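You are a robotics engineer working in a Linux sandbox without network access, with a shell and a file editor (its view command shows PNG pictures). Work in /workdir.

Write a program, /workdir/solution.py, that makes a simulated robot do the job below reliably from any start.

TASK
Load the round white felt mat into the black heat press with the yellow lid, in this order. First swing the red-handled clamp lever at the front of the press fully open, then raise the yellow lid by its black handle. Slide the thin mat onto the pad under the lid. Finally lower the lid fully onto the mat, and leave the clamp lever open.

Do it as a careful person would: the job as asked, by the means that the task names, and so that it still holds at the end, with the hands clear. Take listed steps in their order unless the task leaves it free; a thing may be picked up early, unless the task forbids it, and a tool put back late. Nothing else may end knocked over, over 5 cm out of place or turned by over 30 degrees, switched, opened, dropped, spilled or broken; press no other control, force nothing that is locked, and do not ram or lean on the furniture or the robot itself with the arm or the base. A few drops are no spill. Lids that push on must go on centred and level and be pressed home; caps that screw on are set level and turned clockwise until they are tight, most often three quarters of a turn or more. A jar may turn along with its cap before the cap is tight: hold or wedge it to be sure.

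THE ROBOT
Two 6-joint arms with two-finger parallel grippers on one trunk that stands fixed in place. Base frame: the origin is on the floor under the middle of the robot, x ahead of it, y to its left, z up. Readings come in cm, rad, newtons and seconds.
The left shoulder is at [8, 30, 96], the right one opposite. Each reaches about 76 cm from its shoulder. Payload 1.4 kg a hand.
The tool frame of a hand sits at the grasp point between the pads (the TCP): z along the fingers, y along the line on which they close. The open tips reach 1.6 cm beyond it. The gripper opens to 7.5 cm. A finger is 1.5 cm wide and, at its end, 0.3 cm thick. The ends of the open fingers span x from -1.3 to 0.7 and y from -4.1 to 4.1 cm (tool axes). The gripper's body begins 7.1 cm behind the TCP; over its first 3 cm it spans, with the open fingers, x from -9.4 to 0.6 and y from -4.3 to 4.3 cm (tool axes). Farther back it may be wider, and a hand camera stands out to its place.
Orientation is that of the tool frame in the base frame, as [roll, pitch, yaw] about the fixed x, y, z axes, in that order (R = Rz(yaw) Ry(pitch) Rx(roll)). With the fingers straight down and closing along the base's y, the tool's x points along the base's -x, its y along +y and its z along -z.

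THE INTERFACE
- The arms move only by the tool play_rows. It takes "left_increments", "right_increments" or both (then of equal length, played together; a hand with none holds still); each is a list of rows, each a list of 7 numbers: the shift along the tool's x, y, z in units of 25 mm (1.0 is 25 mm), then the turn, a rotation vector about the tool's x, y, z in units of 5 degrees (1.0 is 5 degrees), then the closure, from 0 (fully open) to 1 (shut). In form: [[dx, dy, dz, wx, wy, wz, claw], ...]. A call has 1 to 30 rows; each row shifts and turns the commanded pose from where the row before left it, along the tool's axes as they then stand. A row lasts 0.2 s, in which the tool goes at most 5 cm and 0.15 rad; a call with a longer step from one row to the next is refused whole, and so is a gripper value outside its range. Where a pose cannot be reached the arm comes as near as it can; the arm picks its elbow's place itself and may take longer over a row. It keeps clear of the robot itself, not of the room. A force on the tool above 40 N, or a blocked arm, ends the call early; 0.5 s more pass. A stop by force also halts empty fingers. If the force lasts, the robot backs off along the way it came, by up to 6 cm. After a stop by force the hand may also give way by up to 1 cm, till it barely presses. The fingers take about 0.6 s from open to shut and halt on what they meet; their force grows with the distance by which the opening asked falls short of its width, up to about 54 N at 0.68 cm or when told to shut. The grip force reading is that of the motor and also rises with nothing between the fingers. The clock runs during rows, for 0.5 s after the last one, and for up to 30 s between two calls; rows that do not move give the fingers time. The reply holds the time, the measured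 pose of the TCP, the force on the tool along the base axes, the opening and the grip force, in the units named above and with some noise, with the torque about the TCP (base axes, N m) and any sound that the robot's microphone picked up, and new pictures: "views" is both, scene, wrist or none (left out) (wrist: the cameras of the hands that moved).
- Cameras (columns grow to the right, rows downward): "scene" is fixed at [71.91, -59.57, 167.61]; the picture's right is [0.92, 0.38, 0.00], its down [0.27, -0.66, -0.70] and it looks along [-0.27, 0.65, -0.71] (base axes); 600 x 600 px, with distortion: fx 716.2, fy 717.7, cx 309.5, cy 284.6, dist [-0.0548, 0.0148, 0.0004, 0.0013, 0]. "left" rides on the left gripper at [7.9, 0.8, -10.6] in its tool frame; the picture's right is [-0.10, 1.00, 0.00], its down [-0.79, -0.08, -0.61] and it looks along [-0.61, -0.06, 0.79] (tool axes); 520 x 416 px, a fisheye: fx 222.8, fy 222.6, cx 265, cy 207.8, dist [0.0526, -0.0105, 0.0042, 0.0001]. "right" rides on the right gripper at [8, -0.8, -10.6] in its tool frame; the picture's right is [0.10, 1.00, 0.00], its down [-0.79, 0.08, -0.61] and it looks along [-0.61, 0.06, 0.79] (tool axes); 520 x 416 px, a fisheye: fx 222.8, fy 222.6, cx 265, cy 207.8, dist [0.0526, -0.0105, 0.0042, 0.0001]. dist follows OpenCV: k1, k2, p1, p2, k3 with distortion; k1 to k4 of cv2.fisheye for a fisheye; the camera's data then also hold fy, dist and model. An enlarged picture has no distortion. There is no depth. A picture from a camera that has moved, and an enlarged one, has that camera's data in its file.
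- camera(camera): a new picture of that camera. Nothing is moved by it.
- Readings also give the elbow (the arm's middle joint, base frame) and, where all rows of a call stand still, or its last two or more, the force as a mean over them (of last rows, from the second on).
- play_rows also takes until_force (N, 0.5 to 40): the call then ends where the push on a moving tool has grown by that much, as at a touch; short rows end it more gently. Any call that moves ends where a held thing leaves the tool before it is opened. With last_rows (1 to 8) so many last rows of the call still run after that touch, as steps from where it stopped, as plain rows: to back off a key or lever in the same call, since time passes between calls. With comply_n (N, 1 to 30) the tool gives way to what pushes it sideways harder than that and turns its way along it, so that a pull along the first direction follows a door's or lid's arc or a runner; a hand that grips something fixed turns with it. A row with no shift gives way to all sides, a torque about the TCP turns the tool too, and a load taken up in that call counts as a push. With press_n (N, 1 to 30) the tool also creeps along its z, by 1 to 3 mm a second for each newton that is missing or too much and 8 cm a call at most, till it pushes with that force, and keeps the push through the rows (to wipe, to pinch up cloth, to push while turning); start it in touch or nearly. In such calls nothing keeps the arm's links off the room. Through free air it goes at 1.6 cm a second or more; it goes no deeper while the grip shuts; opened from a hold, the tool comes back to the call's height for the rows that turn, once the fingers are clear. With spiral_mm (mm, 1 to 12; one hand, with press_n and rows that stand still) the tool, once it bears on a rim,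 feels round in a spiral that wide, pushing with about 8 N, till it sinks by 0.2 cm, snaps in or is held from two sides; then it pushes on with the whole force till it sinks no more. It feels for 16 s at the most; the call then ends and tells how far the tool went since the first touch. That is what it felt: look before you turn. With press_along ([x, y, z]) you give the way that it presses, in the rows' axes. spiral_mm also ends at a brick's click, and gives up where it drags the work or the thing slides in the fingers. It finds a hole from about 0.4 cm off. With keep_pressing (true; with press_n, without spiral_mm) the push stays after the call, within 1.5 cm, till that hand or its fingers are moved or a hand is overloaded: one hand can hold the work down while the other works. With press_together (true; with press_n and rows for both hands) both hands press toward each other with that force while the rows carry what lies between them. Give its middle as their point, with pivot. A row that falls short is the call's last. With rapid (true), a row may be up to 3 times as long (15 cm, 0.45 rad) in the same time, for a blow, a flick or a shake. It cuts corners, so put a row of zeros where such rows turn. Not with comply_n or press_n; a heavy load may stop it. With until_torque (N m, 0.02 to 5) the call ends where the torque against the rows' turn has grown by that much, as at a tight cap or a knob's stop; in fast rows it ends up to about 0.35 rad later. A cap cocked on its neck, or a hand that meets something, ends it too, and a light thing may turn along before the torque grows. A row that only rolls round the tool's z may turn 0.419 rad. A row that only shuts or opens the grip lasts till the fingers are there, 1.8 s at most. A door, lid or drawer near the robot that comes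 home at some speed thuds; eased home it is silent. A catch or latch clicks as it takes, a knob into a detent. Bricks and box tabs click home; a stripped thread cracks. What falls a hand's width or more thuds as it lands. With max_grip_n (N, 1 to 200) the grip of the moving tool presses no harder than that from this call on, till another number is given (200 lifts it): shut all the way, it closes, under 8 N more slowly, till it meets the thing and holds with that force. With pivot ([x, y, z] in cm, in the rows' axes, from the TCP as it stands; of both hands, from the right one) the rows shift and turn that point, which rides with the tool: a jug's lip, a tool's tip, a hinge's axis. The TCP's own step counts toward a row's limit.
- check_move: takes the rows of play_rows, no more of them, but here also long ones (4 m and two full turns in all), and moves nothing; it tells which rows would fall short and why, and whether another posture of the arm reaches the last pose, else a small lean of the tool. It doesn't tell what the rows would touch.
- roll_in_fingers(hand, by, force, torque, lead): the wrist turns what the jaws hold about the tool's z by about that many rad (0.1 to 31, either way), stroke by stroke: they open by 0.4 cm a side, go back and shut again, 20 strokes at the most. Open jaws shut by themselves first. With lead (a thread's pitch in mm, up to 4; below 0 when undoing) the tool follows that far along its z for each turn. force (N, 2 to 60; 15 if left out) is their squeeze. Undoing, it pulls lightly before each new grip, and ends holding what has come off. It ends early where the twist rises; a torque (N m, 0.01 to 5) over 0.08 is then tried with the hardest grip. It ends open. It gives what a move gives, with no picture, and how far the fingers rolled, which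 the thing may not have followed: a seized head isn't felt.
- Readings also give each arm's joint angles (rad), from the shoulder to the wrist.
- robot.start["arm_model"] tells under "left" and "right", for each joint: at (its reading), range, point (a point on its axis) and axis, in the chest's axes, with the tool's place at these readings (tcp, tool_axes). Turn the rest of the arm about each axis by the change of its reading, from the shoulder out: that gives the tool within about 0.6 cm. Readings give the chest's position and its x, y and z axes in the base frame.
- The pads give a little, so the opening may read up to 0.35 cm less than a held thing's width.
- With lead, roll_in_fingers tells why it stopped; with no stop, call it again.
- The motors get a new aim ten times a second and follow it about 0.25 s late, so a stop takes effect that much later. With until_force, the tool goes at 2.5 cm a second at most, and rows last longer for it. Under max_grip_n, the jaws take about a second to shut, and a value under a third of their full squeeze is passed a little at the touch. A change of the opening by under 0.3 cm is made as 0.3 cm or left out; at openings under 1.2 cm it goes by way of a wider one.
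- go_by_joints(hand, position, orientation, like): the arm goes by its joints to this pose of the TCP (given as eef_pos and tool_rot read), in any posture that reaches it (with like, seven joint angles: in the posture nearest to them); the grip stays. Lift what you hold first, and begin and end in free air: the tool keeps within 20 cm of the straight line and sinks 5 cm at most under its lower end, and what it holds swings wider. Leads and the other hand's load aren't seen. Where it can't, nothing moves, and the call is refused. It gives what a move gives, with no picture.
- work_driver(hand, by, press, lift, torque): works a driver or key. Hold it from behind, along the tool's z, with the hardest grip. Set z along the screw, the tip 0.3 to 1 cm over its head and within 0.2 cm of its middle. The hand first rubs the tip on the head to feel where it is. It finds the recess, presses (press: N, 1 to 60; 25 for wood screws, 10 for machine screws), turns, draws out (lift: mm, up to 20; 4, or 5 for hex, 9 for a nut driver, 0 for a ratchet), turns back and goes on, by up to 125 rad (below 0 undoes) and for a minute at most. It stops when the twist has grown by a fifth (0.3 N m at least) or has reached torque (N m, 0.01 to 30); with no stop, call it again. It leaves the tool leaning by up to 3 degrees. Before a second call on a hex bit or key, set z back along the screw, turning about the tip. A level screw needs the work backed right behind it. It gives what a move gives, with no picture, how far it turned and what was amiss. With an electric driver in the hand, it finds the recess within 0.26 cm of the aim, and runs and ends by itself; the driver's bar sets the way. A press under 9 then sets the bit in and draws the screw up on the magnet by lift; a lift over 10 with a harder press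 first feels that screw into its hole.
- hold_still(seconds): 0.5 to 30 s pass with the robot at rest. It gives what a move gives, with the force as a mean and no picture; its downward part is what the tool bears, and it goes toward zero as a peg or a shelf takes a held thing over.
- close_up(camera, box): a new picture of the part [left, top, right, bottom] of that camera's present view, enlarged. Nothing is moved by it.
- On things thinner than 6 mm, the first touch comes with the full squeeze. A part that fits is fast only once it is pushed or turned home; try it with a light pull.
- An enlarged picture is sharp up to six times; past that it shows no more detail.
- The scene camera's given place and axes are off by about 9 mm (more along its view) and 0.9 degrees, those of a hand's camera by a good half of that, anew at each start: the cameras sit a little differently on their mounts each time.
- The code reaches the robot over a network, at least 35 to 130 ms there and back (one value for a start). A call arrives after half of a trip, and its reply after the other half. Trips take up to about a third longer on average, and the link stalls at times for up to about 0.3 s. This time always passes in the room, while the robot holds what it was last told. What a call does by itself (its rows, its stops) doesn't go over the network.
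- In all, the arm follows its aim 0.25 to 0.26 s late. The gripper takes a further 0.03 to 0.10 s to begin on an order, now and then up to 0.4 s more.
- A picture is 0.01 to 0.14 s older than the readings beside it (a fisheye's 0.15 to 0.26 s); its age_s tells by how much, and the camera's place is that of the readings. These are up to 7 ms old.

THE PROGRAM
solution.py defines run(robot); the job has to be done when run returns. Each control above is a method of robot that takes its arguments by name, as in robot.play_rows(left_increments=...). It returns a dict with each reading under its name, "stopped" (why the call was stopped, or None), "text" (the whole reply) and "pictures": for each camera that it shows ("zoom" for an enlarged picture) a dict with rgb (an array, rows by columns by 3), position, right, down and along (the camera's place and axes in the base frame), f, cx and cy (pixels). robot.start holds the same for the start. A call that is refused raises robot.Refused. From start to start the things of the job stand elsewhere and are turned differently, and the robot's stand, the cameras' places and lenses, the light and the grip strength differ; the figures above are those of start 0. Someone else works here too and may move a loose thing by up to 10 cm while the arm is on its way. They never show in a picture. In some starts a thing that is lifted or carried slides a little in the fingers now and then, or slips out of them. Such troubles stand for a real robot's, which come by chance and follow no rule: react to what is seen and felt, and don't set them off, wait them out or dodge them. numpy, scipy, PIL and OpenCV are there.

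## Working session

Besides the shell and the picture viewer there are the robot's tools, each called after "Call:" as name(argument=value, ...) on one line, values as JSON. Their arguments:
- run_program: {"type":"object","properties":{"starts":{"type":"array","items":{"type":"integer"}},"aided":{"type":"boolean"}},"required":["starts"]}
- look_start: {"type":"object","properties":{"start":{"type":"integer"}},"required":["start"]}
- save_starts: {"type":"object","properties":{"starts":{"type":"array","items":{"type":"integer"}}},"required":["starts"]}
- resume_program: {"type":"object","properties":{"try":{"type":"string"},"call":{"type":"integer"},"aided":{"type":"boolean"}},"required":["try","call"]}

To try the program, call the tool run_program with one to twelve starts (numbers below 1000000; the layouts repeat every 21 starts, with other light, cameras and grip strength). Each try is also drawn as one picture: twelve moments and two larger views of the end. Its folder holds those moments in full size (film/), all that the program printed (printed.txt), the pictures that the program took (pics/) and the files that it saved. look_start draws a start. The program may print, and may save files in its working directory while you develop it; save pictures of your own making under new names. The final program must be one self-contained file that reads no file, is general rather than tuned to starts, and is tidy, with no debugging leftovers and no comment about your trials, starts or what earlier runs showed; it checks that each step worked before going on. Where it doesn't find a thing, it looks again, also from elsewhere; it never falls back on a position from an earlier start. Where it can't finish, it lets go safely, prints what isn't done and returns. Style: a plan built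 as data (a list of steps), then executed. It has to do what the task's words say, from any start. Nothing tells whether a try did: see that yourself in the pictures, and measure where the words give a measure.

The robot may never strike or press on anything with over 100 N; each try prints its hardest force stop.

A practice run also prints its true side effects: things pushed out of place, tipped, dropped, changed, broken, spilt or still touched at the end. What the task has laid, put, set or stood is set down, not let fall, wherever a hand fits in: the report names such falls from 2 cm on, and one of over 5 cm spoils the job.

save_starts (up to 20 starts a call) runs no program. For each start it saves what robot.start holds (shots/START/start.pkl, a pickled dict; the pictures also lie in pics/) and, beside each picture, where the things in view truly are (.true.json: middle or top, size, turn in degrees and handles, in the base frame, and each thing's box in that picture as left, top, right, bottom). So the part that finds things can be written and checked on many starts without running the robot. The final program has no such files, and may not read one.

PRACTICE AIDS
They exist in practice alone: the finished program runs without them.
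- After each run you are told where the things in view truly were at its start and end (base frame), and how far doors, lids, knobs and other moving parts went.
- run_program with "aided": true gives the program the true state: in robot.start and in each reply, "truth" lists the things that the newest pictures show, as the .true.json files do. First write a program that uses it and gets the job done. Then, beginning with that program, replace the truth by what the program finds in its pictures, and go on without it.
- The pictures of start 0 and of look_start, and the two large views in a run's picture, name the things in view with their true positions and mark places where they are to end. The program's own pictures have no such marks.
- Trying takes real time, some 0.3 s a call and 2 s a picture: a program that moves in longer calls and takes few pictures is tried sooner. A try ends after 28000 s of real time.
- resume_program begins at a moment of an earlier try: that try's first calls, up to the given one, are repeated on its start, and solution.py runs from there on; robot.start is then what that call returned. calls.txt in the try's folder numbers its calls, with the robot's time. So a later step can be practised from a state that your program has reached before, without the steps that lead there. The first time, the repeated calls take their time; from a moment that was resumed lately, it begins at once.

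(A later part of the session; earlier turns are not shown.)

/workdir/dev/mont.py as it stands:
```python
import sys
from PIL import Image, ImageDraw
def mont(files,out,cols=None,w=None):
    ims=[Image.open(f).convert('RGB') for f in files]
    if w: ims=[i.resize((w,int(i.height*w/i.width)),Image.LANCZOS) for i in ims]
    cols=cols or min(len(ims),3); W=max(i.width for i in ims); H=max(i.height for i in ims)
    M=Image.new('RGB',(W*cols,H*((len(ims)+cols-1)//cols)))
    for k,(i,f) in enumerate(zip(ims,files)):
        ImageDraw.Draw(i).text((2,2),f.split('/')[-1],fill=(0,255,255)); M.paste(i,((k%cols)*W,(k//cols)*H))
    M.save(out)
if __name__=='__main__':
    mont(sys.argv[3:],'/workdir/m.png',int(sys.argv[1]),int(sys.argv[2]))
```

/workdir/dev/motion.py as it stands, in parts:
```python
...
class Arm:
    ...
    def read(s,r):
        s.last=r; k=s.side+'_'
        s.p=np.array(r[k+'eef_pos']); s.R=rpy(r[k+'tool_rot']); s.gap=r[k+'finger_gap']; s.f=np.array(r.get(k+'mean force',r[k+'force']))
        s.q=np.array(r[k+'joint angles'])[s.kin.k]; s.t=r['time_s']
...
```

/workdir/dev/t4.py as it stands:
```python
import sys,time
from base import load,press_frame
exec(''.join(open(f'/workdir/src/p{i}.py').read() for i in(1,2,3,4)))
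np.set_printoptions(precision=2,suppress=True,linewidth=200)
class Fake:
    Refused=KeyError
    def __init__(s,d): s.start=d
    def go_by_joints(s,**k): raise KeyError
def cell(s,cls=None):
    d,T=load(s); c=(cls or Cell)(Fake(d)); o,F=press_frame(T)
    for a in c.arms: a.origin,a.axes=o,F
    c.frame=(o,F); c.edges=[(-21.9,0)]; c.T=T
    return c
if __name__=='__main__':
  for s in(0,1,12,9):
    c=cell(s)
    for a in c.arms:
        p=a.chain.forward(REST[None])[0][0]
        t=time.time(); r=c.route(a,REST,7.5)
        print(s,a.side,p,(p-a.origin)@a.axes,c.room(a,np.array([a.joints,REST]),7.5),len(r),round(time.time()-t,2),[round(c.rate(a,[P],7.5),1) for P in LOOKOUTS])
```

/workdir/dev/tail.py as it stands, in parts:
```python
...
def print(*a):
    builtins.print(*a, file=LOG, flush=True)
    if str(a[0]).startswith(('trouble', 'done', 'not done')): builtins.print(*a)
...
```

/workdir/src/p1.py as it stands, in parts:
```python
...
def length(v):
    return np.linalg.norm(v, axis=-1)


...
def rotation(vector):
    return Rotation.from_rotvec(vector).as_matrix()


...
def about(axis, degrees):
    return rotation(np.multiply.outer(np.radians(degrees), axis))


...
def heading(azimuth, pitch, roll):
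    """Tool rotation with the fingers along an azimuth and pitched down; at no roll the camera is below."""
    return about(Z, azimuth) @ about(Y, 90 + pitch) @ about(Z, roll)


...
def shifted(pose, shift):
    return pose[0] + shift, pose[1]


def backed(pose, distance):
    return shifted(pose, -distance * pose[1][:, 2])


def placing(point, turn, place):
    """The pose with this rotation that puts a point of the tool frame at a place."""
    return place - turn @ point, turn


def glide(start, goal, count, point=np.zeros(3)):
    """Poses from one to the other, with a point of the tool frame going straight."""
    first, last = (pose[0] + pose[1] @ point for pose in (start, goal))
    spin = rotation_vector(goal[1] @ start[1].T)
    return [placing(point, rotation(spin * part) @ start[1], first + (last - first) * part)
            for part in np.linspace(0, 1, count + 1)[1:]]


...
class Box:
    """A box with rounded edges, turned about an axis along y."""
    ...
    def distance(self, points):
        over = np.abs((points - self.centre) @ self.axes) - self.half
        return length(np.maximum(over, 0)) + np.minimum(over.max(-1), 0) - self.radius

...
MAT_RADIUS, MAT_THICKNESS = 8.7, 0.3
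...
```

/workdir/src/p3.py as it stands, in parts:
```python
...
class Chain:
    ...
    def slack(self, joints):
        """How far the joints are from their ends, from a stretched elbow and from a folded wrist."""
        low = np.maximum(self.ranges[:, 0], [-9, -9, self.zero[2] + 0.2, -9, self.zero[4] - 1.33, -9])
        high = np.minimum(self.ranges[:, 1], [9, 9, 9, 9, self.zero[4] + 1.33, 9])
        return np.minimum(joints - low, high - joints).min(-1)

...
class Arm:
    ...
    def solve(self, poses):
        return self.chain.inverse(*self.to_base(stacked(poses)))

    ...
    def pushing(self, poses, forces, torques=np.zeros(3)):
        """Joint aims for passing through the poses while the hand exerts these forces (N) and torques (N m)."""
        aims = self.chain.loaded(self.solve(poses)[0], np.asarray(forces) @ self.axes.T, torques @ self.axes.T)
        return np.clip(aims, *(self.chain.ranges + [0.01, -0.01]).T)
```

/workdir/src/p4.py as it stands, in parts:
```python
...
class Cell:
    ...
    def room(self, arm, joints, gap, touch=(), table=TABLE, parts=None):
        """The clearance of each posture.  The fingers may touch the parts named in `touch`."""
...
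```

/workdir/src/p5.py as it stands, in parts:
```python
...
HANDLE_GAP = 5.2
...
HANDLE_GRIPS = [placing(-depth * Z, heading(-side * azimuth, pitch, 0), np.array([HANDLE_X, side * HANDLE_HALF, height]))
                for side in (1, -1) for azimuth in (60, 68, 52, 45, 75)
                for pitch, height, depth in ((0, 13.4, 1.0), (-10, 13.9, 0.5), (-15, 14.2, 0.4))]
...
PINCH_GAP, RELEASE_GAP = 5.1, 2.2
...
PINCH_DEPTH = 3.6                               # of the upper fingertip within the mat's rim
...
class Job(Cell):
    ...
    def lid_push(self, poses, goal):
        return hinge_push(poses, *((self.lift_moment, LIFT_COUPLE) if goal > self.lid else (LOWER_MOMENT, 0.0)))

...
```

Call:
resume_program(try="039_start20", call=115, aided=true)

```text
start 20: the program ran to its end; ended at 183 s after 18 calls; force stops 1, the hardest at 40 N; side effects: slipmat tipped; slipmat is still touched; picture: runs/040_start20/film.png
truly, at the start (base frame, cm): heat press clamp lever middle [60.5, -14.4, 95.8], turned to -0.0 degrees (shut 0.0, open 65.0); heat press lid middle [70.7, -4.3, 89.9], turned to -0.0 degrees (shut 0.0, open 65.0); felt slipmat middle [43.3, 5.1, 80.1], turned 36.0 degrees; heat press pad top [70.7, -4.2, 87.2], turned -45.0 degrees; board wiper middle [37.5, 23.3, 81.5], turned 135.0 degrees; heat press temperature knob middle [63.3, -18.0, 83.7], turned to -0.0 degrees (shut -135.0, open 135.0); desk fan speed dial middle [57.6, 25.1, 84.7], turned to 0.0 degrees (shut 0.0, open 120.0); sprung clamp tongue middle [61.9, -13.1, 90.0], slid to 0.22 (shut 0.0, open 0.5); heat press switch middle [66.7, -21.7, 83.1], turned to -18.0 degrees (shut -18.0, open 18.0); desk fan middle [62.6, 30.0, 99.9], turned -45.0 degrees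; desk fan vanes middle [59.6, 27.1, 106.5], turned to 0.0 degrees (shut 0.0, open 180.0); fan cord middle [67.1, 45.6, 83.8]; fan plug middle [68.5, 50.1, 97.0], turned -45.0 degrees; heat press middle [72.8, -2.1, 88.0], turned -45.0 degrees
truly, at the end (base frame, cm): heat press clamp lever middle [55.5, -19.4, 89.3], turned to 65.0 degrees (shut 0.0, open 65.0); heat press lid middle [73.5, -1.4, 102.1], turned to 53.9 degrees (shut 0.0, open 65.0); felt slipmat middle [39.4, -3.2, 82.0], turned 24.0 degrees; heat press pad top [70.7, -4.2, 87.2], turned -45.0 degrees; board wiper middle [37.5, 23.3, 81.5], turned 135.0 degrees; heat press temperature knob middle [63.3, -18.0, 83.7], turned to 0.0 degrees (shut -135.0, open 135.0); desk fan vanes middle [59.6, 27.1, 106.5], turned to 0.0 degrees (shut 0.0, open 180.0); desk fan speed dial middle [57.6, 25.1, 84.7], turned to 0.0 degrees (shut 0.0, open 120.0); heat press switch middle [66.7, -21.7, 83.1], turned to -18.0 degrees (shut -18.0, open 18.0); desk fan middle [62.6, 30.0, 99.9], turned -45.0 degrees; heat press middle [72.8, -2.1, 88.0], turned -45.0 degrees
truly, parts that move: heat press clamp lever turns from 0 (shut) to 65 (open) degrees: -0 at the start, -0 to 65 on the way, 65 at the end; heat press lid turns from 0 (shut) to 65 (open) degrees: -0 at the start, -0 to 54 on the way, 53.9 at the end; heat press temperature knob turns from -135 (shut) to 135 (open) degrees: -0 at the start, -0 to -0 on the way, 0 at the end; desk fan speed dial turns from 0 (shut) to 120 (open) degrees: 0 at the start, 0 to 0 on the way, 0 at the end; sprung clamp tongue slides from 0 (shut) to 5 (open) mm: 2.2 at the start, -0 to 2.2 on the way, -0 at the end; heat press switch turns from -18 (shut) to 18 (open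) degrees: -18 at the start, -18 to -18 on the way, -18 at the end; desk fan vanes turns from 0 (shut) to 180 (open) degrees: 0 at the start, 0 to 0 on the way, 0 at the end
```

```bash
cd /workdir && cat runs/040_start20/log.txt | cut -c1-160; python3 dev/mont.py 3 440 $(ls runs/040_start20/pics/*_right.png | tail -6)
```

```text
5.1 5.06 0.1 [-24.1   26.4    0.69] TRUE lever=65.0 lid=53.9 mat=[-19.8  22.9   2.6] tilt=48
3.6 3.66 3.1 [-23.98  26.2    0.81] TRUE lever=65.0 lid=53.9 mat=[-20.   22.9   2.4] tilt=48
2.8 2.97 2.9 [-23.94  26.09   0.85] TRUE lever=65.0 lid=53.9 mat=[-20.1  22.9   2.3] tilt=49
2.0 2.0 3.1 [-23.86  25.96   0.93] TRUE lever=65.0 lid=53.9 mat=[-20.3  22.9   2.2] tilt=49
1.3 1.54 3.1 [-23.82  25.89   0.94] TRUE lever=65.0 lid=53.9 mat=[-20.5  22.8   2.1] tilt=50
0 0.0 0.1 [-23.88  25.83   0.81] TRUE lever=65.0 lid=53.9 mat=[-21.4  22.9   2. ] tilt=68
```

View /workdir/m.png

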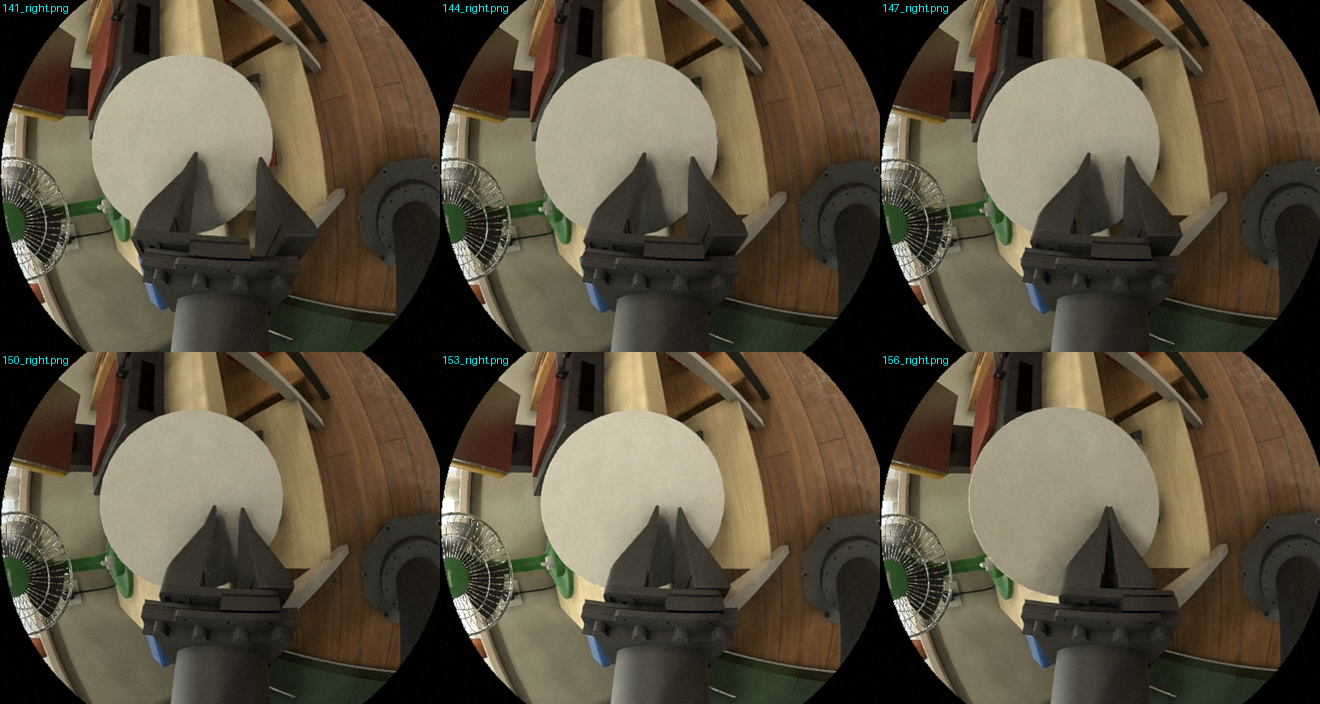

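```bash
cd /workdir/dev && cat > w5.py <<'EOF'
from t4 import *
exec(open('/workdir/src/p5.py').read())
mat=np.array([-18.0,24,0.3]); side=1
# finger surface samples (inner face), tool frame, y from inner face
def finger_pts():
    P=[]
    for z in np.arange(1.6,-4.1,-0.4):
        x0=np.interp(z,[-4.64,1.23,1.6],[-4.74,-0.84,-0.3]); th=np.interp(z,[-5.44,-1.47,1.68],[2.0,0.63,0.25])
        for x in np.linspace(x0,0.7,6):
            for y in (0,th): P.append([x,y,z])
    return np.array(P)
FP=finger_pts()
def disc_dist(p):
    r=length(p[:,:2]-mat[:2])-MAT_RADIUS; h=np.abs(p[:,2]-0.15)-0.15
    return np.hypot(np.maximum(r,0),np.maximum(h,0))+np.minimum(np.maximum(r,h),0)
table=Box('t',[-21.9,-100,-3],[100,100,0])
for pitch,turn in ((40,0),(40,10),(46,0),(40,20)):
    hand = heading(side * (turn - 50), pitch, -110 * side); s=np.sign(hand[2,1])
    pinch = placing(np.array([0, 1.25 * s, 1.6]), hand, mat - about(Z, side * (turn - 20)) @ X * (MAT_RADIUS - PINCH_DEPTH))
    before = shifted(backed(pinch, 3), 2 * Z)
    print('pitch',pitch,'turn',turn,'pinch',pinch[0],'y',hand[:,1]*s,'x',hand[:,0])
    for pose in [before]+glide(before,pinch,6):
        o=[]
        for sg in(-s,s):
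            p=pose[0]+((FP+[0,PINCH_GAP/2,0])*[1,sg,1])@hand.T; tip=pose[0]+hand@[0,sg*PINCH_GAP/2,1.6]
            o.append('tip %s r %.1f disc %.2f table %.2f'%(tip,length((tip-mat)[:2])-MAT_RADIUS,disc_dist(p).min(),table.distance(p).min()))
        print('   ',*o,sep=' | ')
    if turn==10: break
EOF
python3 w5.py
```

```text
pitch 40 turn 0 pinch [-24.39  26.99   0.43] y [ 0.65 -0.24  0.72] x [-0.58 -0.77  0.26]
    | tip [-26.74  28.43   1.49] r 1.1 disc 1.53 table 4.79 | tip [-23.42  27.19   5.16] r -2.4 disc 4.79 table 5.26
    | tip [-26.49  28.13   0.84] r 0.7 disc 0.83 table 4.38 | tip [-23.18  26.9    4.51] r -2.8 disc 4.13 table 4.57
    | tip [-26.25  27.84   0.18] r 0.4 disc 0.34 table 4.05 | tip [-22.93  26.6    3.85] r -3.1 disc 3.48 table 3.87
    | tip [-26.    27.55  -0.47] r 0.1 disc 0.37 table 3.80 | tip [-22.69  26.31   3.2 ] r -3.5 disc 2.82 table 3.18
    | tip [-25.76  27.25  -1.13] r -0.3 disc 0.61 table 3.56 | tip [-22.44  26.02   2.55] r -3.8 disc 2.17 table 2.49
    | tip [-25.51  26.96  -1.78] r -0.6 disc 0.85 table 3.31 | tip [-22.19  25.72   1.89] r -4.2 disc 1.51 table 1.82
    | tip [-25.26  26.67  -2.44] r -1.0 disc 1.09 table 3.06 | tip [-21.95  25.43   1.24] r -4.5 disc 0.86 table 1.16
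pitch 40 turn 10 pinch [-24.81  25.83   0.43] y [ 0.68 -0.13  0.72] x [-0.44 -0.86  0.26]
    | tip [-27.38  26.84   1.49] r 1.1 disc 1.53 table 5.53 | tip [-23.9   26.2    5.16] r -2.4 disc 4.79 table 5.42
    | tip [-27.08  26.6    0.84] r 0.7 disc 0.83 table 5.11 | tip [-23.6   25.95   4.51] r -2.8 disc 4.13 table 4.70
    | tip [-26.79  26.35   0.18] r 0.4 disc 0.34 table 4.75 | tip [-23.31  25.71   3.85] r -3.1 disc 3.48 table 3.99
    | tip [-26.5   26.1   -0.47] r 0.1 disc 0.37 table 4.46 | tip [-23.02  25.46   3.2 ] r -3.5 disc 2.82 table 3.27
    | tip [-26.2   25.86  -1.13] r -0.3 disc 0.61 table 4.16 | tip [-22.72  25.21   2.55] r -3.8 disc 2.17 table 2.56
    | tip [-25.91  25.61  -1.78] r -0.6 disc 0.85 table 3.87 | tip [-22.43  24.97   1.89] r -4.2 disc 1.51 table 1.86
    | tip [-25.62  25.37  -2.44] r -1.0 disc 1.09 table 3.58 | tip [-22.14  24.72   1.24] r -4.5 disc 0.86 table 1.16
```

```bash
cd /workdir/dev && cat > w6.py <<'EOF'
from t4 import *
exec(open('/workdir/src/p5.py').read())
mat=np.array([-18.0,24,0.3]); side=1
table=Box('table',[-21.9,-100,-3],[100,100,0])
for s in (0,1,12,15):
    c=cell(s,Job); c.lid=55; c.lever=65
    for arm in c.arms:
      for pitch,turn in ((40,0),(40,10),(40,20),(46,0),(46,10)):
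        hand = heading(side * (turn - 50), pitch, -110 * side); sg=np.sign(hand[2,1])
        inward=about(Z, side * (turn - 20)) @ X
        pinch = placing(np.array([0, 1.25 * sg, 1.6]), hand, mat - inward * (MAT_RADIUS - PINCH_DEPTH))
        out=[]
        for d in (0,3,4):
            before=shifted(pinch,-d*inward+0.6*Z); P=[shifted(before,7*Z),before]
            j,sl=arm.solve(P); out.append('d%d slack %s room %s'%(d,sl,c.room(arm,j,PINCH_GAP,['table'],table)))
        if sl.max()>0 and pitch==40: print(s,arm.side[0],pitch,turn,*out,sep=' ')
c=cell(15,Job); c.lever=65; arm=c.arms[0]
for org,tw in (((52,-53,80),(0,0,0)),((51.5,-54.1,81),(-1.9,3.4,-1.6))):
  arm.origin=np.array(org,float); arm.twist=rotation(np.radians(tw))
  for g in HANDLE_GRIPS[:15]:
    j,sl=arm.solve([g,backed(g,5)]); aims=arm.pushing([g],*c.lid_push([g],58))
    z=g[1][:,2]
    print(round(np.degrees(np.arctan2(z[1],z[0]))),round(np.degrees(-np.arcsin(z[2]))),j[0],sl,arm.chain.slack(aims),c.room(arm,j[:1],HANDLE_GAP,['handle']),c.room(arm,j[1:],HANDLE_GAP))
EOF
python3 w6.py
```

```text
0 r 40 0 d0 slack [0.51 0.51] room [4.85 1.42] d3 slack [0.48 0.48] room [ 2.81 -0.06] d4 slack [0.48 0.48] room [ 2.18 -0.85]
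0 r 40 10 d0 slack [0.59 0.57] room [4.34 1.29] d3 slack [0.55 0.48] room [2.6 0. ] d4 slack [0.52 0.45] room [ 1.92 -0.72]
0 r 40 20 d0 slack [0.46 0.41] room [4.26 1.55] d3 slack [0.36 0.29] room [2.74 0.34] d4 slack [0.33 0.26] room [ 2.16 -0.06]
1 r 40 0 d0 slack [0.52 0.52] room [7.98 3.08] d3 slack [0.5 0.5] room [5.52 2.  ] d4 slack [0.5 0.5] room [4.74 1.33]
1 r 40 10 d0 slack [0.62 0.62] room [7.42 3.55] d3 slack [0.6 0.6] room [5.22 2.05] d4 slack [0.59 0.59] room [4.53 1.44]
1 r 40 20 d0 slack [0.66 0.61] room [7.33 3.85] d3 slack [0.54 0.49] room [5.42 2.51] d4 slack [0.5  0.45] room [4.81 2.05]
12 r 40 0 d0 slack [0.49 0.49] room [4.85 1.42] d3 slack [0.47 0.47] room [ 2.81 -0.06] d4 slack [0.47 0.47] room [ 2.18 -0.85]
12 r 40 10 d0 slack [0.55 0.55] room [4.35 1.29] d3 slack [0.53 0.53] room [2.6 0. ] d4 slack [0.52 0.52] room [ 1.92 -0.72]
12 r 40 20 d0 slack [0.67 0.67] room [4.26 1.55] d3 slack [0.64 0.59] room [2.74 0.35] d4 slack [0.61 0.55] room [ 2.16 -0.06]
15 r 40 0 d0 slack [0.47 0.47] room [5.53 2.5 ] d3 slack [0.49 0.49] room [3.39 1.65] d4 slack [0.51 0.51] room [2.79 0.71]
15 r 40 10 d0 slack [0.46 0.37] room [4.65 2.43] d3 slack [0.45 0.36] room [1.8  0.07] d4 slack [0.45 0.36] room [ 0.88 -0.92]
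15 r 40 20 d0 slack [0.27 0.17] room [4.55 1.01] d3 slack [0.26 0.14] room [ 2.08 -1.08] d4 slack [0.26 0.14] room [ 1.12 -2.03]
-60 0 [-0.08  0.38  2.55 -1.36  2.54  0.  ] [0.18 0.13] [0.06] [1.16] [1.65]
-60 -10 [-0.05  0.6   2.55 -1.9   2.54 -0.26] [-0.36 -0.59] [0.01] [0.19] [0.94]
-60 -15 [-0.05  0.72  2.52 -2.12  2.52 -0.38] [-0.59 -0.86] [0.01] [-0.52] [0.05]
-68 0 [-0.05  0.43  2.47 -1.32  2.71  0.  ] [0.19 0.04] [0.13] [1.31] [1.61]
-68 -10 [-0.02  0.67  2.45 -1.97  2.71 -0.39] [-0.43 -0.73] [0.01] [0.73] [0.94]
-68 -15 [-0.01  0.78  2.4  -2.22  2.67 -0.55] [-0.68 -1.  ] [0.01] [-0.02] [0.05]
-52 0 [-0.13  0.35  2.62 -1.39  2.35  0.  ] [0.14 0.08] [0.01] [0.45] [1.69]
-52 -10 [-0.1   0.56  2.63 -1.87  2.36 -0.18] [-0.33 -0.55] [0.01] [-0.5] [0.94]
-52 -15 [-0.1   0.67  2.61 -2.08  2.34 -0.26] [-0.55 -0.8 ] [0.01] [-1.15] [0.05]
-45 0 [-0.18  0.32  2.67 -1.42  2.17  0.  ] [0.12 0.05] [0.01] [0.1] [1.7]
-45 -10 [-0.16  0.53  2.69 -1.87  2.19 -0.12] [-0.33 -0.55] [0.01] [-1.] [0.94]
-45 -15 [-0.16  0.65  2.68 -2.07  2.18 -0.19] [-0.53 -0.8 ] [0.01] [-1.77] [0.05]
-75 0 [-0.03  0.47  2.39 -1.28  2.85  0.  ] [ 0.05 -0.1 ] [0.06] [1.3] [1.57]
-75 -10 [ 0.    0.75  2.33 -2.11  2.83 -0.58] [-0.57 -1.02] [0.01] [1.08] [0.94]
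-75 -15 [ 0.01  0.86  2.26 -2.36  2.78 -0.78] [-0.83 -1.21] [0.01] [0.29] [0.05]
-60 0 [-0.11  0.42  2.55 -1.5   2.54 -0.06] [ 0.03 -0.07] [0.01] [1.16] [1.65]
-60 -10 [-0.08  0.64  2.54 -2.02  2.53 -0.31] [-0.49 -0.74] [0.01] [0.19] [0.94]
-60 -15 [-0.08  0.75  2.5  -2.23  2.5  -0.42] [-0.7  -0.97] [0.01] [-0.52] [0.05]
-68 0 [-0.07  0.47  2.47 -1.51  2.72 -0.1 ] [ 0.02 -0.12] [0.01] [1.31] [1.61]
-68 -10 [-0.05  0.71  2.42 -2.12  2.69 -0.47] [-0.58 -0.9 ] [0.01] [0.73] [0.94]
-68 -15 [-0.04  0.81  2.37 -2.33  2.64 -0.61] [-0.8  -1.11] [0.01] [-0.02] [0.05]
-52 0 [-0.15  0.37  2.62 -1.51  2.36 -0.03] [ 0.02 -0.07] [0.01] [0.45] [1.69]
-52 -10 [-0.13  0.59  2.63 -1.98  2.35 -0.2 ] [-0.44 -0.68] [0.01] [-0.5] [0.94]
-52 -15 [-0.13  0.7   2.6  -2.18  2.33 -0.28] [-0.64 -0.91] [0.01] [-1.15] [0.05]
-45 0 [-0.21  0.34  2.68 -1.52  2.18 -0.01] [ 0.02 -0.08] [0.01] [0.1] [1.7]
-45 -10 [-0.19  0.56  2.69 -1.97  2.18 -0.13] [-0.43 -0.67] [0.01] [-1.] [0.94]
-45 -15 [-0.19  0.67  2.66 -2.16  2.17 -0.19] [-0.62 -0.9 ] [0.01] [-1.77] [0.05]
-75 0 [-0.05  0.53  2.39 -1.56  2.86 -0.17] [-0.02 -0.31] [0.01] [1.3] [1.57]
-75 -10 [-0.03  0.8   2.29 -2.27  2.8  -0.7 ] [-0.74 -1.16] [0.01] [1.08] [0.94]
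-75 -15 [-0.02  0.89  2.22 -2.47  2.74 -0.85] [-0.94 -1.29] [0.01] [0.29] [0.05]
```

```bash
cd /workdir && wc -l src/*.py && cat src/p5.py
```

```text
  172 src/p1.py
  266 src/p2.py
  233 src/p3.py
  161 src/p4.py
  445 src/p5.py
   60 src/p6.py
 1337 total

# ---------------------------------------------------------------- the steps

LID_GOAL, LID_ENOUGH, LID_LEAST = 58.0, 53.0, 45.0
LIFT_MOMENT, LOWER_MOMENT = 5.8, -1.2           # N m that move the lid on its stiff hinge
MOST_MOMENT = 7.8                               # N m to which the lift may grow where the lid lags
LIFT_COUPLE = 1.5                               # N m of that which the wrist gives as a twist
RAMP_ROWS, STROKE_ROWS = 5, 25                  # the rows of one call: to build up the push, and to swing the lid
HANDLE_GAP = 5.2
# Grips from the side on an upright of the handle, with the lid shut.
HANDLE_GRIPS = [placing(-depth * Z, heading(-side * azimuth, pitch, 0), np.array([HANDLE_X, side * HANDLE_HALF, height]))
                for side in (1, -1) for azimuth in (60, 68, 52, 45, 75)
                for pitch, height, depth in ((0, 13.4, 1.0), (-10, 13.9, 0.5), (-15, 14.2, 0.4))]

FINGERTIP = np.array([0.65, 0.0, 1.6])          # between the corners of the fingers that touch a surface first
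DRAW_GAP, DRAW_PRESS = 3.0, 6.0                 # for drawing the mat over the table, in cm and N
DRAW_HEADINGS = [(azimuth, pitch) for pitch in (68, 55, 45) for azimuth in (0, -20, 20, -40, 40)]
DRAW_SPOTS = np.array([[0, 0, 0], [-2, 0, 0], [-4, 0, 0], [-4, 3, 0], [-4, -3, 0]])
DRAW_LAG = 0.6                                  # by which the mat stays behind the fingertips
INSET = 3.9                                     # of the mat's middle from the table's edge, for taking it
PINCH_GAP, RELEASE_GAP = 5.1, 2.2
PINCH_FORCE = 12.0                              # N while the mat, still on the table, lies aslant in the fingers
MAT_GAPS = 0.1, 0.8                             # between these the fingers hold the mat by its faces
PINCH_DEPTH = 3.6                               # of the upper fingertip within the mat's rim
LIFT_PATH = np.array([[0.7, 0, 3], [2.1, 0, 6], [4.2, 0, 9], [7.0, 0, 12]])
HELD_AT = np.array([-2.0, 0.0, 8.0])            # the mat's middle in the tool frame
CARRY_ROOM = 1.6                                # between the carried mat's lowest point and the pad
LAY_OFFSET = 7.3                                # at most, from the pad's middle to where the mat is let go
NUDGE_PRESS = 2.5                               # N of the fingertips on the pad
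NUDGE_HEADINGS = [(azimuth, pitch) for pitch in (36, 44) for azimuth in range(-70, 71, 10)]
NUDGE_RUN_UP = 1.0
CENTRED, WELL_ON = 0.5, 1.4                     # the miss that is aimed at, and the largest that is accepted
ON_TABLE, AT_EDGE, IN_HAND, ON_PAD, IN_PLACE = range(5)


def hinge_push(poses, moment, couple):
    """The forces and the torque with which a hand in these poses puts a moment on the lid."""
    arms = (stacked(poses)[0] - HINGE) * [1, 0, 1] / 100
    return np.cross(Y, arms) / length(arms)[:, None] ** 2 * (moment - couple), couple * Y


def beyond_pad(places):
    return np.abs(places[..., :2]).max(-1) - PAD_HALF


def nudges(mat, widest):
    """Pushes on the rim of a mat on the pad: its shift, and whether the fingertips stand on the pad or beside it."""
    for way in about(Z, np.arange(-widest, widest + 1, 4)) @ X:
        shifts = np.outer(np.arange(-mat @ way, 0.2, -0.1), way)
        on_pad = beyond_pad(mat - (MAT_RADIUS + NUDGE_RUN_UP) * way) < -0.4
        if not on_pad:
            shifts = shifts[beyond_pad(mat + shifts - MAT_RADIUS * way) > 0.1]
        if len(shifts):
            yield shifts[0], on_pad


def least_miss(mat):
    """How near to the pad's middle the mat comes with one more push at most, which counts a little too."""
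    return min([length(mat)] + [length(mat + shift) + 0.2 for shift, on_pad in nudges(mat, 64) if on_pad])


class Job(Cell):
    """The actions of the job and their checks."""

    def __init__(self, robot):
        super().__init__(robot)
        self.mat = None                         # where its middle was last seen
        self.held = None                        # its middle in the tool frame while it is in the fingers
        self.trail = []                         # the poses by which the hand has brought it
        self.stage = None                       # how far it has come, if that is known
        self.edges = []                         # the table's edge, as each clear view tells it
        self.lift_moment = LIFT_MOMENT
        self.strokes = self.pushes = 0

    def let_go(self, arm, gap, away):
        arm.relax()
        arm.fingers(gap)
        arm.move(shifted(arm.pose, away))

    # -- the press

    def search_views(self):
        yield from (View(self.robot.start["pictures"][camera]) for camera in ("scene", "right", "left"))
        for bend in (0.0, 0.6, -0.6):
            for arm in self.arms:
                arm.play_joints(between(arm.joints, REST + [arm.joints[0], 0, 0, 0, bend, 0]))
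            yield self.scene()
            yield from (arm.view() for arm in self.arms)

    def locate_press(self):
        self.frame = next(filter(None, map(find_press, self.search_views())), None)
        if self.frame is None:
            raise Trouble("the press is not to be seen")
        for arm in self.arms:
            arm.origin, arm.axes = self.frame
        self.fold_arms()
        for seen in filter(None, [self.survey()] + [self.look(arm) for arm in self.arms]):
            self.note_edge(seen.view)

    def note_edge(self, view):
        """Look for the table's edge in one more view; tells whether any view has shown it."""
        clearness, *line = find_table_edge(view)
        if clearness > 0.45:
            self.edges.append(line)
        return bool(self.edges)

    def edge_at(self, y):
        return np.median([x + slope * y for x, slope in self.edges])

    def press_is_located(self):
        return self.frame is not None and (bool(self.edges) or any(self.note_edge(seen.view) for seen in self.sightings()))

    def open_lever(self):
        ways = [[(lever_point(angle, 12.5), heading(0, pitch - 0.2 * angle, 0))
                 for angle in np.linspace(self.lever, LEVER_TRAVEL + 10, 15)] for pitch in (50, 40, 60)]
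        arm, poses = self.choose([[shifted(way[0], [-4, 0, 5])] + way for way in ways], 2.0, touch=["lever"])
        self.approach(arm, poses[0], FULL_GAP)
        arm.go(poses[1])
        arm.fingers(0, 15)
        if not 1.4 < arm.gap < 2.7:
            raise Trouble("the lever is not in the fingers")
        self.lever = LEVER_TRAVEL
        arm.move(*poses[2:])
        self.let_go(arm, HANDLE_GAP, [-4, 0, 6])

    def lever_is_open(self):
        for seen in self.sightings(measure=True):
            if seen.lever_fit > 0.4:
                self.lever = float(np.clip(seen.lever, 0, LEVER_TRAVEL))
                return self.lever > LEVER_TRAVEL - 4
        return False

    def stroke_end(self, arm, grip, angles, parts):
        """How many of the lid's angles the arm can pass with this grip and then let go, and how well."""
        poses = [swung(grip, HINGE, angle) for angle in angles]
        joints, slack = arm.solve(poses)
        clear, clear_slack = arm.solve([backed(pose, 5) for pose in poses])
        aims = arm.pushing(poses, *self.lid_push(poses, angles[-1]))
        count, worst, best = 0, 1.0, 0.0
        for i, there in enumerate(parts):
            worst = min(worst, 10 * (slack[i] - JOINT_MARGIN), 10 * arm.chain.slack(aims[i]) - 0.15)
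            if worst > 0:
                worst = min(worst, self.room(arm, joints[[i]], HANDLE_GAP, ["handle"], parts=there)[0] - 0.4)
            if worst <= 0:
                break
            if clear_slack[i] > JOINT_MARGIN and self.room(arm, clear[[i]], HANDLE_GAP, parts=there)[0] > 0.5:
                count, best = i + 1, worst
            elif i == 0:
                break
        return count, best

    def lid_push(self, poses, goal):
        return hinge_push(poses, *((self.lift_moment, LIFT_COUPLE) if goal > self.lid else (LOWER_MOMENT, 0.0)))

    def plan_stroke(self, goal):
        """An arm, a grip and the angles through which they take the lid toward the goal."""
        count = min(int(abs(goal - self.lid) / 2) + 4, STROKE_ROWS)
        angles = goal + (self.lid - goal) * np.linspace(1, 0, count) ** (1 if goal > self.lid else 2)     # eased home
        parts = [press_parts(angle, self.lever) for angle in angles]
        for least in (5, 2):
            for arm in self.arms:
                ends = [(*self.stroke_end(arm, grip, angles, parts), grip) for grip in HANDLE_GRIPS]
                count, _, grip = max(ends, key=lambda end: end[0] + 4 * min(end[1], 0.6))
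                if count >= min(least, len(angles)):
                    return arm, grip, angles[:count]
        raise Trouble("no hand can take the lid's handle")

    def stroke(self, goal):
        """Take the lid toward the goal with one grip; returns the angle that was meant to be reached."""
        arm, grip, angles = self.plan_stroke(goal)
        self.approach(arm, backed(swung(grip, HINGE, self.lid), 5), HANDLE_GAP)
        arm.go(swung(grip, HINGE, self.lid))
        arm.fingers(0)
        if not 1.3 < arm.gap < 2.8:
            raise Trouble("the lid's handle is not in the fingers")
        poses = [swung(grip, HINGE, angle) for angle in [self.lid] * RAMP_ROWS + list(angles)]
        forces, torque = self.lid_push(poses, goal)
        shares = np.minimum(np.arange(1, len(poses) + 1) / (RAMP_ROWS + 1), 1)[:, None]
        aims = arm.pushing(poses, shares * forces, shares * torque)
        if arm.play_joints(aims, step=4.5) and angles[-1] == 0:
            arm.play_joints(arm.pushing(poses[-1:], 2.2 * forces[-1:]), step=0.7)
        before, after = swung(grip, HINGE, 0)[0] - HINGE, arm.pose[0] - HINGE
        self.lid = float(np.clip(np.degrees(np.arctan2(after[2], -after[0]) - np.arctan2(before[2], -before[0])), 0, LID_TRAVEL))
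        self.let_go(arm, HANDLE_GAP, -5 * arm.pose[1][:, 2])
        return angles[-1]

    def lid_angle(self):
        for seen in self.sightings(measure=True):
            if seen.lid_fit > 0.5:
                self.lid = float(np.clip(seen.lid, 0, LID_TRAVEL))
                return self.lid
        raise Trouble("the lid is not to be seen")

    def raise_lid(self):
        self.strokes += 1
        lag = self.stroke(LID_GOAL) - self.lid
        self.lift_moment = min(self.lift_moment + np.clip(0.15 * lag, -0.3, 0.7), MOST_MOMENT)

    def lid_is_up(self):
        return self.lid_angle() > (LID_ENOUGH if self.strokes < 6 else LID_LEAST)

    def lower_lid(self):
        self.stroke(0.0)

    def lid_is_down(self):
        return self.lid_angle() < 1.5

    # -- the mat

    def mat_in(self, view):
        place = find_mat(view, PAD_TOP, np.arange(-9, 10), np.arange(-10, 11)) if self.lid > 30 else None
        return find_mat(view, 0, np.arange(-26, 16), np.arange(-40, 41)) if place is None else place

    def locate_mat(self):
        places = (self.mat_in(seen.view) for seen in self.sightings())
        self.mat = next((place for place in places if place is not None), None)
        if self.mat is None:
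            raise Trouble("the mat is not to be seen")
        return self.mat

    def mat_nearby(self, view):
        """How far the mat lies, in this view, from where it was last seen."""
        near = np.arange(-12, 13)
        place = find_mat(view, self.mat[2] - MAT_THICKNESS, self.mat[0] + near, self.mat[1] + near)
        if place is None or length(place - self.mat) > 2.5:
            raise Trouble("the mat is no longer where it was")
        return place - self.mat

    def wipe(self, arm, first, last, press):
        """Press the fingertips down, take them from one pose to the other and lift them."""
        def fingertip():
            return (arm.pose[0] + arm.pose[1] @ FINGERTIP) * [1, 1, 0]

        def push(poses, force):
            if not arm.play_joints(arm.pushing(poses, force), step=0.7):
                raise Trouble("the fingertips do not slide")

        down, way = -press * Z, unit(last[0] - first[0])
        end, lead = last[0] + last[1] @ FINGERTIP, np.zeros(3)
        push([first], down)
        push(glide(first, last, 6), down + 0.4 * press * way)
        for _ in range(5):
            miss = end * [1, 1, 0] - fingertip()
            if not 0.15 < miss @ way < 4:
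                break
            lead = lead + 0.8 * miss
            push([shifted(last, lead)], down + 0.4 * press * way)
        here = placing(FINGERTIP, last[1], fingertip() + end[2] * Z - 0.2 * way)
        push([here, here, shifted(here, 1.5 * Z)], np.outer([1, 0, 0], down))

    def draw_mat(self, goal):
        """Set the fingertips on the mat and draw it over the table till its middle is at the goal."""
        ways = []
        for spot, (azimuth, pitch) in itertools.product(DRAW_SPOTS, DRAW_HEADINGS):
            places = np.array([self.mat, goal + DRAW_LAG * unit(goal - self.mat)]) + spot
            if all(x > self.edge_at(y) + 1.5 for x, y, _ in places):
                first, last = (placing(FINGERTIP, heading(azimuth, pitch, 0), place) for place in places)
                ways.append([backed(first, 7), first, last, backed(shifted(last, 1.5 * Z), 5)])
        arm, (over, first, last, clear) = self.choose(ways, DRAW_GAP, touch=["table"])
        first = shifted(first, self.mat_nearby(self.approach(arm, over, DRAW_GAP)))
        arm.go(shifted(first, 1.0 * Z))
        self.mat_nearby(arm.view())
        self.wipe(arm, first, last, DRAW_PRESS)
        arm.move(clear)

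    def ways_to_pad(self, start, held, side):
        """Ways on which the held mat goes in over the pad from the side, the fingers staying just outside it."""
        for azimuth, pitch, turn in itertools.product((65, 58, 50), (12, 15, 18), (35, 20)):
            outer, inner = (heading(-side * angle, pitch, -90 * side) for angle in (azimuth - turn, azimuth))
            height = PAD_TOP + CARRY_ROOM + MAT_RADIUS * np.sin(np.radians(pitch))
            offset = min(PAD_HALF + 0.6 - side * (inner @ (FINGERTIP - held))[1], LAY_OFFSET)
            outside = placing(held, outer, np.array([-9, side * 23, height]))
            inside = placing(held, inner, np.array([-2, side * offset, height]))
            down = shifted(inside, (BASE_TOP + 1.8 - inside[0][2]) * Z)
            yield offset, glide(start, outside, 5, held) + glide(outside, inside, 5, held) + [down, backed(down, 5)]

    def best_way_to_pad(self, arm, start, held, side):
        rated = [(self.rate(arm, way, RELEASE_GAP, touch=["base", "pad"]), offset, way)
                 for offset, way in self.ways_to_pad(start, held, side)]
        rate, _, way = max(rated, key=lambda entry: min(entry[0], 1.0) - 0.2 * entry[1])
        return rate, way

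    def best_pinch(self, mat):
        """The rating, the arm and the poses for taking a mat that hangs over the table's edge at this place."""
        side, options = np.sign(mat[1]), []
        table = Box("table", [self.edge_at(mat[1]), -100, -TABLE_THICKNESS], [100, 100, 0])
        for arm, pitch, turn in itertools.product(self.arms, (40, 46), (0, 10, 20)):
            hand = heading(side * (turn - 50), pitch, -110 * side)
            upper_tip = np.array([0, 1.25 * np.sign(hand[2, 1]), 1.6])
            pinch = placing(upper_tip, hand, mat - about(Z, side * (turn - 20)) @ X * (MAT_RADIUS - PINCH_DEPTH))
            before = shifted(backed(pinch, 3), 2 * Z)
            poses = [shifted(before, 6 * Z), before, pinch] + [shifted(pinch, step) for step in LIFT_PATH]
            rate = self.rate(arm, poses, PINCH_GAP, touch=["table"], table=table)
            if rate > 0:
                rate = min(rate, self.best_way_to_pad(arm, poses[-1], HELD_AT, side)[0], 1.0)
            options.append((rate, arm, poses))
        return max(options, key=lambda option: option[0])

    def draw_mat_to_edge(self):
        places = [np.array([self.edge_at(y) + INSET, y, MAT_THICKNESS]) for y in np.sign(self.mat[1]) * np.array([24, 23, 26, 29])]
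        self.draw_mat(max(places, key=lambda place: self.best_pinch(place)[0]))

    def take_mat(self):
        rate, arm, poses = self.best_pinch(self.mat)
        self.mat_nearby(self.approach(arm, poses[0], PINCH_GAP))
        arm.go(poses[1])
        shift = self.mat_nearby(arm.view())
        self.trail = [shifted(pose, shift) for pose in poses[2:]]
        arm.go(self.trail[0], step=1.0)
        self.held = HELD_AT
        for _ in range(3):
            arm.fingers(0, PINCH_FORCE)
            with contextlib.suppress(Trouble):                  # after a slip the lift goes on if the mat is still there
                if arm.gap > MAT_GAPS[0]:
                    arm.move(*(pose for pose in self.trail if pose[0][2] > arm.pose[0][2] + 1), step=1.0)
                break
        arm.fingers(0)
        if not MAT_GAPS[0] < arm.gap < MAT_GAPS[1]:
            raise Trouble("the mat does not lie flat in the fingers")

    def lay_mat_on_pad(self):
        arm, side = self.arm, np.sign(self.mat[1])

        def best_way():
            rate, way = self.best_way_to_pad(arm, arm.pose, self.held, side)
            if rate <= 0:
                raise Trouble("the hand cannot bring the mat to the pad")
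            return way

        way = best_way()
        self.trail += way[:5]
        arm.go(*way[:5])
        self.look(arm)
        seen = self.survey()
        if seen:
            position, turn = arm.pose
            near = np.arange(-4, 5)
            place = find_mat(seen.view.within(position, turn[:, [2, 0, 1]]), -MAT_THICKNESS, self.held[2] + near, self.held[0] + near)
            self.held = self.held if place is None else place[[1, 2, 0]]
        way = best_way()
        self.trail += way[4:-2]
        arm.go(*way[4:8])
        self.look(arm)
        inside, down, clear = way[-3:]
        arm.go(inside)
        arm.go(shifted(inside, (MAT_THICKNESS - CARRY_ROOM) * Z), step=0.7)
        arm.fingers(RELEASE_GAP)
        self.held = None
        arm.move(down, step=0.7)
        arm.move(clear, shifted(clear, 6 * Z), step=1.0)

    def plan_nudge(self):
        """The arm and the poses for the best push on the mat's rim, and whether the fingertips stand on the pad.

        None if no hand can get at the rim.
        """
        mat = self.mat * [1, 1, 0]
        corner = 2 * np.array([-1, np.sign(mat[1]), 0])      # from here the pad's corner leaves room for the fingertips

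        def cost(nudge):
            shift, on_pad = nudge
            miss = max(least_miss(mat + shift), 0.4) + 0.3 * self.pushes * (not on_pad)
            return miss, not on_pad, length(mat + shift - (0 if on_pad else corner))

        for shift, on_pad in sorted(nudges(mat, 124), key=cost):
            way, height, ways = unit(shift), PAD_TOP if on_pad else PAD_TOP - 0.55, []
            for azimuth, pitch in NUDGE_HEADINGS:
                hand = heading(azimuth, pitch, 0)
                overhang = np.tan(np.radians(pitch)) * (unit(hand[:, 2] * [1, 1, 0]) @ way)
                if 0 < overhang < 0.75:
                    touch = mat - MAT_RADIUS * way + height * Z
                    ahead = 0.2 + overhang * (PAD_TOP + MAT_THICKNESS - height)
                    first = placing(FINGERTIP, hand, touch - (NUDGE_RUN_UP + (not on_pad)) * way)
                    last = placing(FINGERTIP, hand, touch + shift - ahead * way)
                    ways.append([shifted(backed(first, 5), 3 * Z), first, last, shifted(backed(last, 5), 3 * Z - way)])
            with contextlib.suppress(Trouble):
                return (*self.choose(ways, 0, touch=["pad", "base"]), on_pad)
        return None

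    def centre_mat(self):
        nudge = self.plan_nudge()
        if nudge is None:
            raise Trouble("no hand can get at the mat's rim")
        arm, (over, first, last, clear), on_pad = nudge
        self.pushes += 1
        self.mat_nearby(self.approach(arm, over, 0))
        if on_pad:
            arm.go(shifted(first, 0.8 * Z))
            self.wipe(arm, first, last, NUDGE_PRESS)
        else:
            arm.go(first)
            for pose in glide(first, last, int(length(last[0] - first[0]) / 1.8) + 1):
                arm.move(pose, step=0.7)
                arm.settle(pose, rounds=1)
            arm.move(shifted(last, unit(first[0] - last[0])), step=0.7)
        arm.move(clear)

    def inspect_mat(self):
        if self.held is not None and self.arm.gap > MAT_GAPS[0]:
            return IN_HAND
        self.held = None
        x, y, z = self.locate_mat()
        if z > 1:
            miss = np.hypot(x, y)
            as_near_as_can_be = miss < WELL_ON and (miss < CENTRED + 0.1 * self.pushes or self.plan_nudge() is None)
            return IN_PLACE if as_near_as_can_be else ON_PAD
        overhangs = abs(x - self.edge_at(y) - INSET) < 1.0 and abs(y) > BASE_HALF + MAT_RADIUS + 0.5
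        return AT_EDGE if overhangs and self.best_pinch(self.mat)[0] > 0 else ON_TABLE

    def mat_has_come(self, stage):
        if self.stage is None:
            self.stage = self.inspect_mat()
        return self.stage >= stage

    # -- the end, and what to do after trouble

    def fold_arms(self):
        for arm in self.arms:
            self.park(arm)

    def arms_are_folded(self):
        return all(arm.folded for arm in self.arms)

    def recover(self):
        """Stop pushing, let go of the press and get the hand away from what it is close to."""
        arm = self.arm
        arm.relax()
        if self.held is not None and arm.gap > MAT_GAPS[1]:
            self.put_mat_back()
        if self.frame is None or (self.held is not None and arm.gap > MAT_GAPS[0]):
            return
        if arm.asked_gap == 0 and arm.gap > MAT_GAPS[1]:
            arm.fingers(HANDLE_GAP)
        ways = [shifted(backed(arm.pose, back), up * Z) for back, up in ((0, 0), (4, 0), (4, 3), (0, 4))]
        arm.move(max(ways, key=lambda pose: self.rate(arm, [pose], arm.gap)))

    def put_mat_back(self):
        """Take a mat that is still in the fingers back the way it came, and let go of it there."""
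        arm, held, self.held = self.arm, self.held, None
        if held is not None and arm.gap > MAT_GAPS[0]:
            nearest = np.argmin([length(pose[0] - arm.pose[0]) for pose in self.trail])
            arm.fingers(0, PINCH_FORCE / 2)
            with contextlib.suppress(Trouble):
                arm.move(*self.trail[nearest::-1], step=1.0)
            self.let_go(arm, PINCH_GAP, 2 * Z - 5 * arm.pose[1][:, 2])
```

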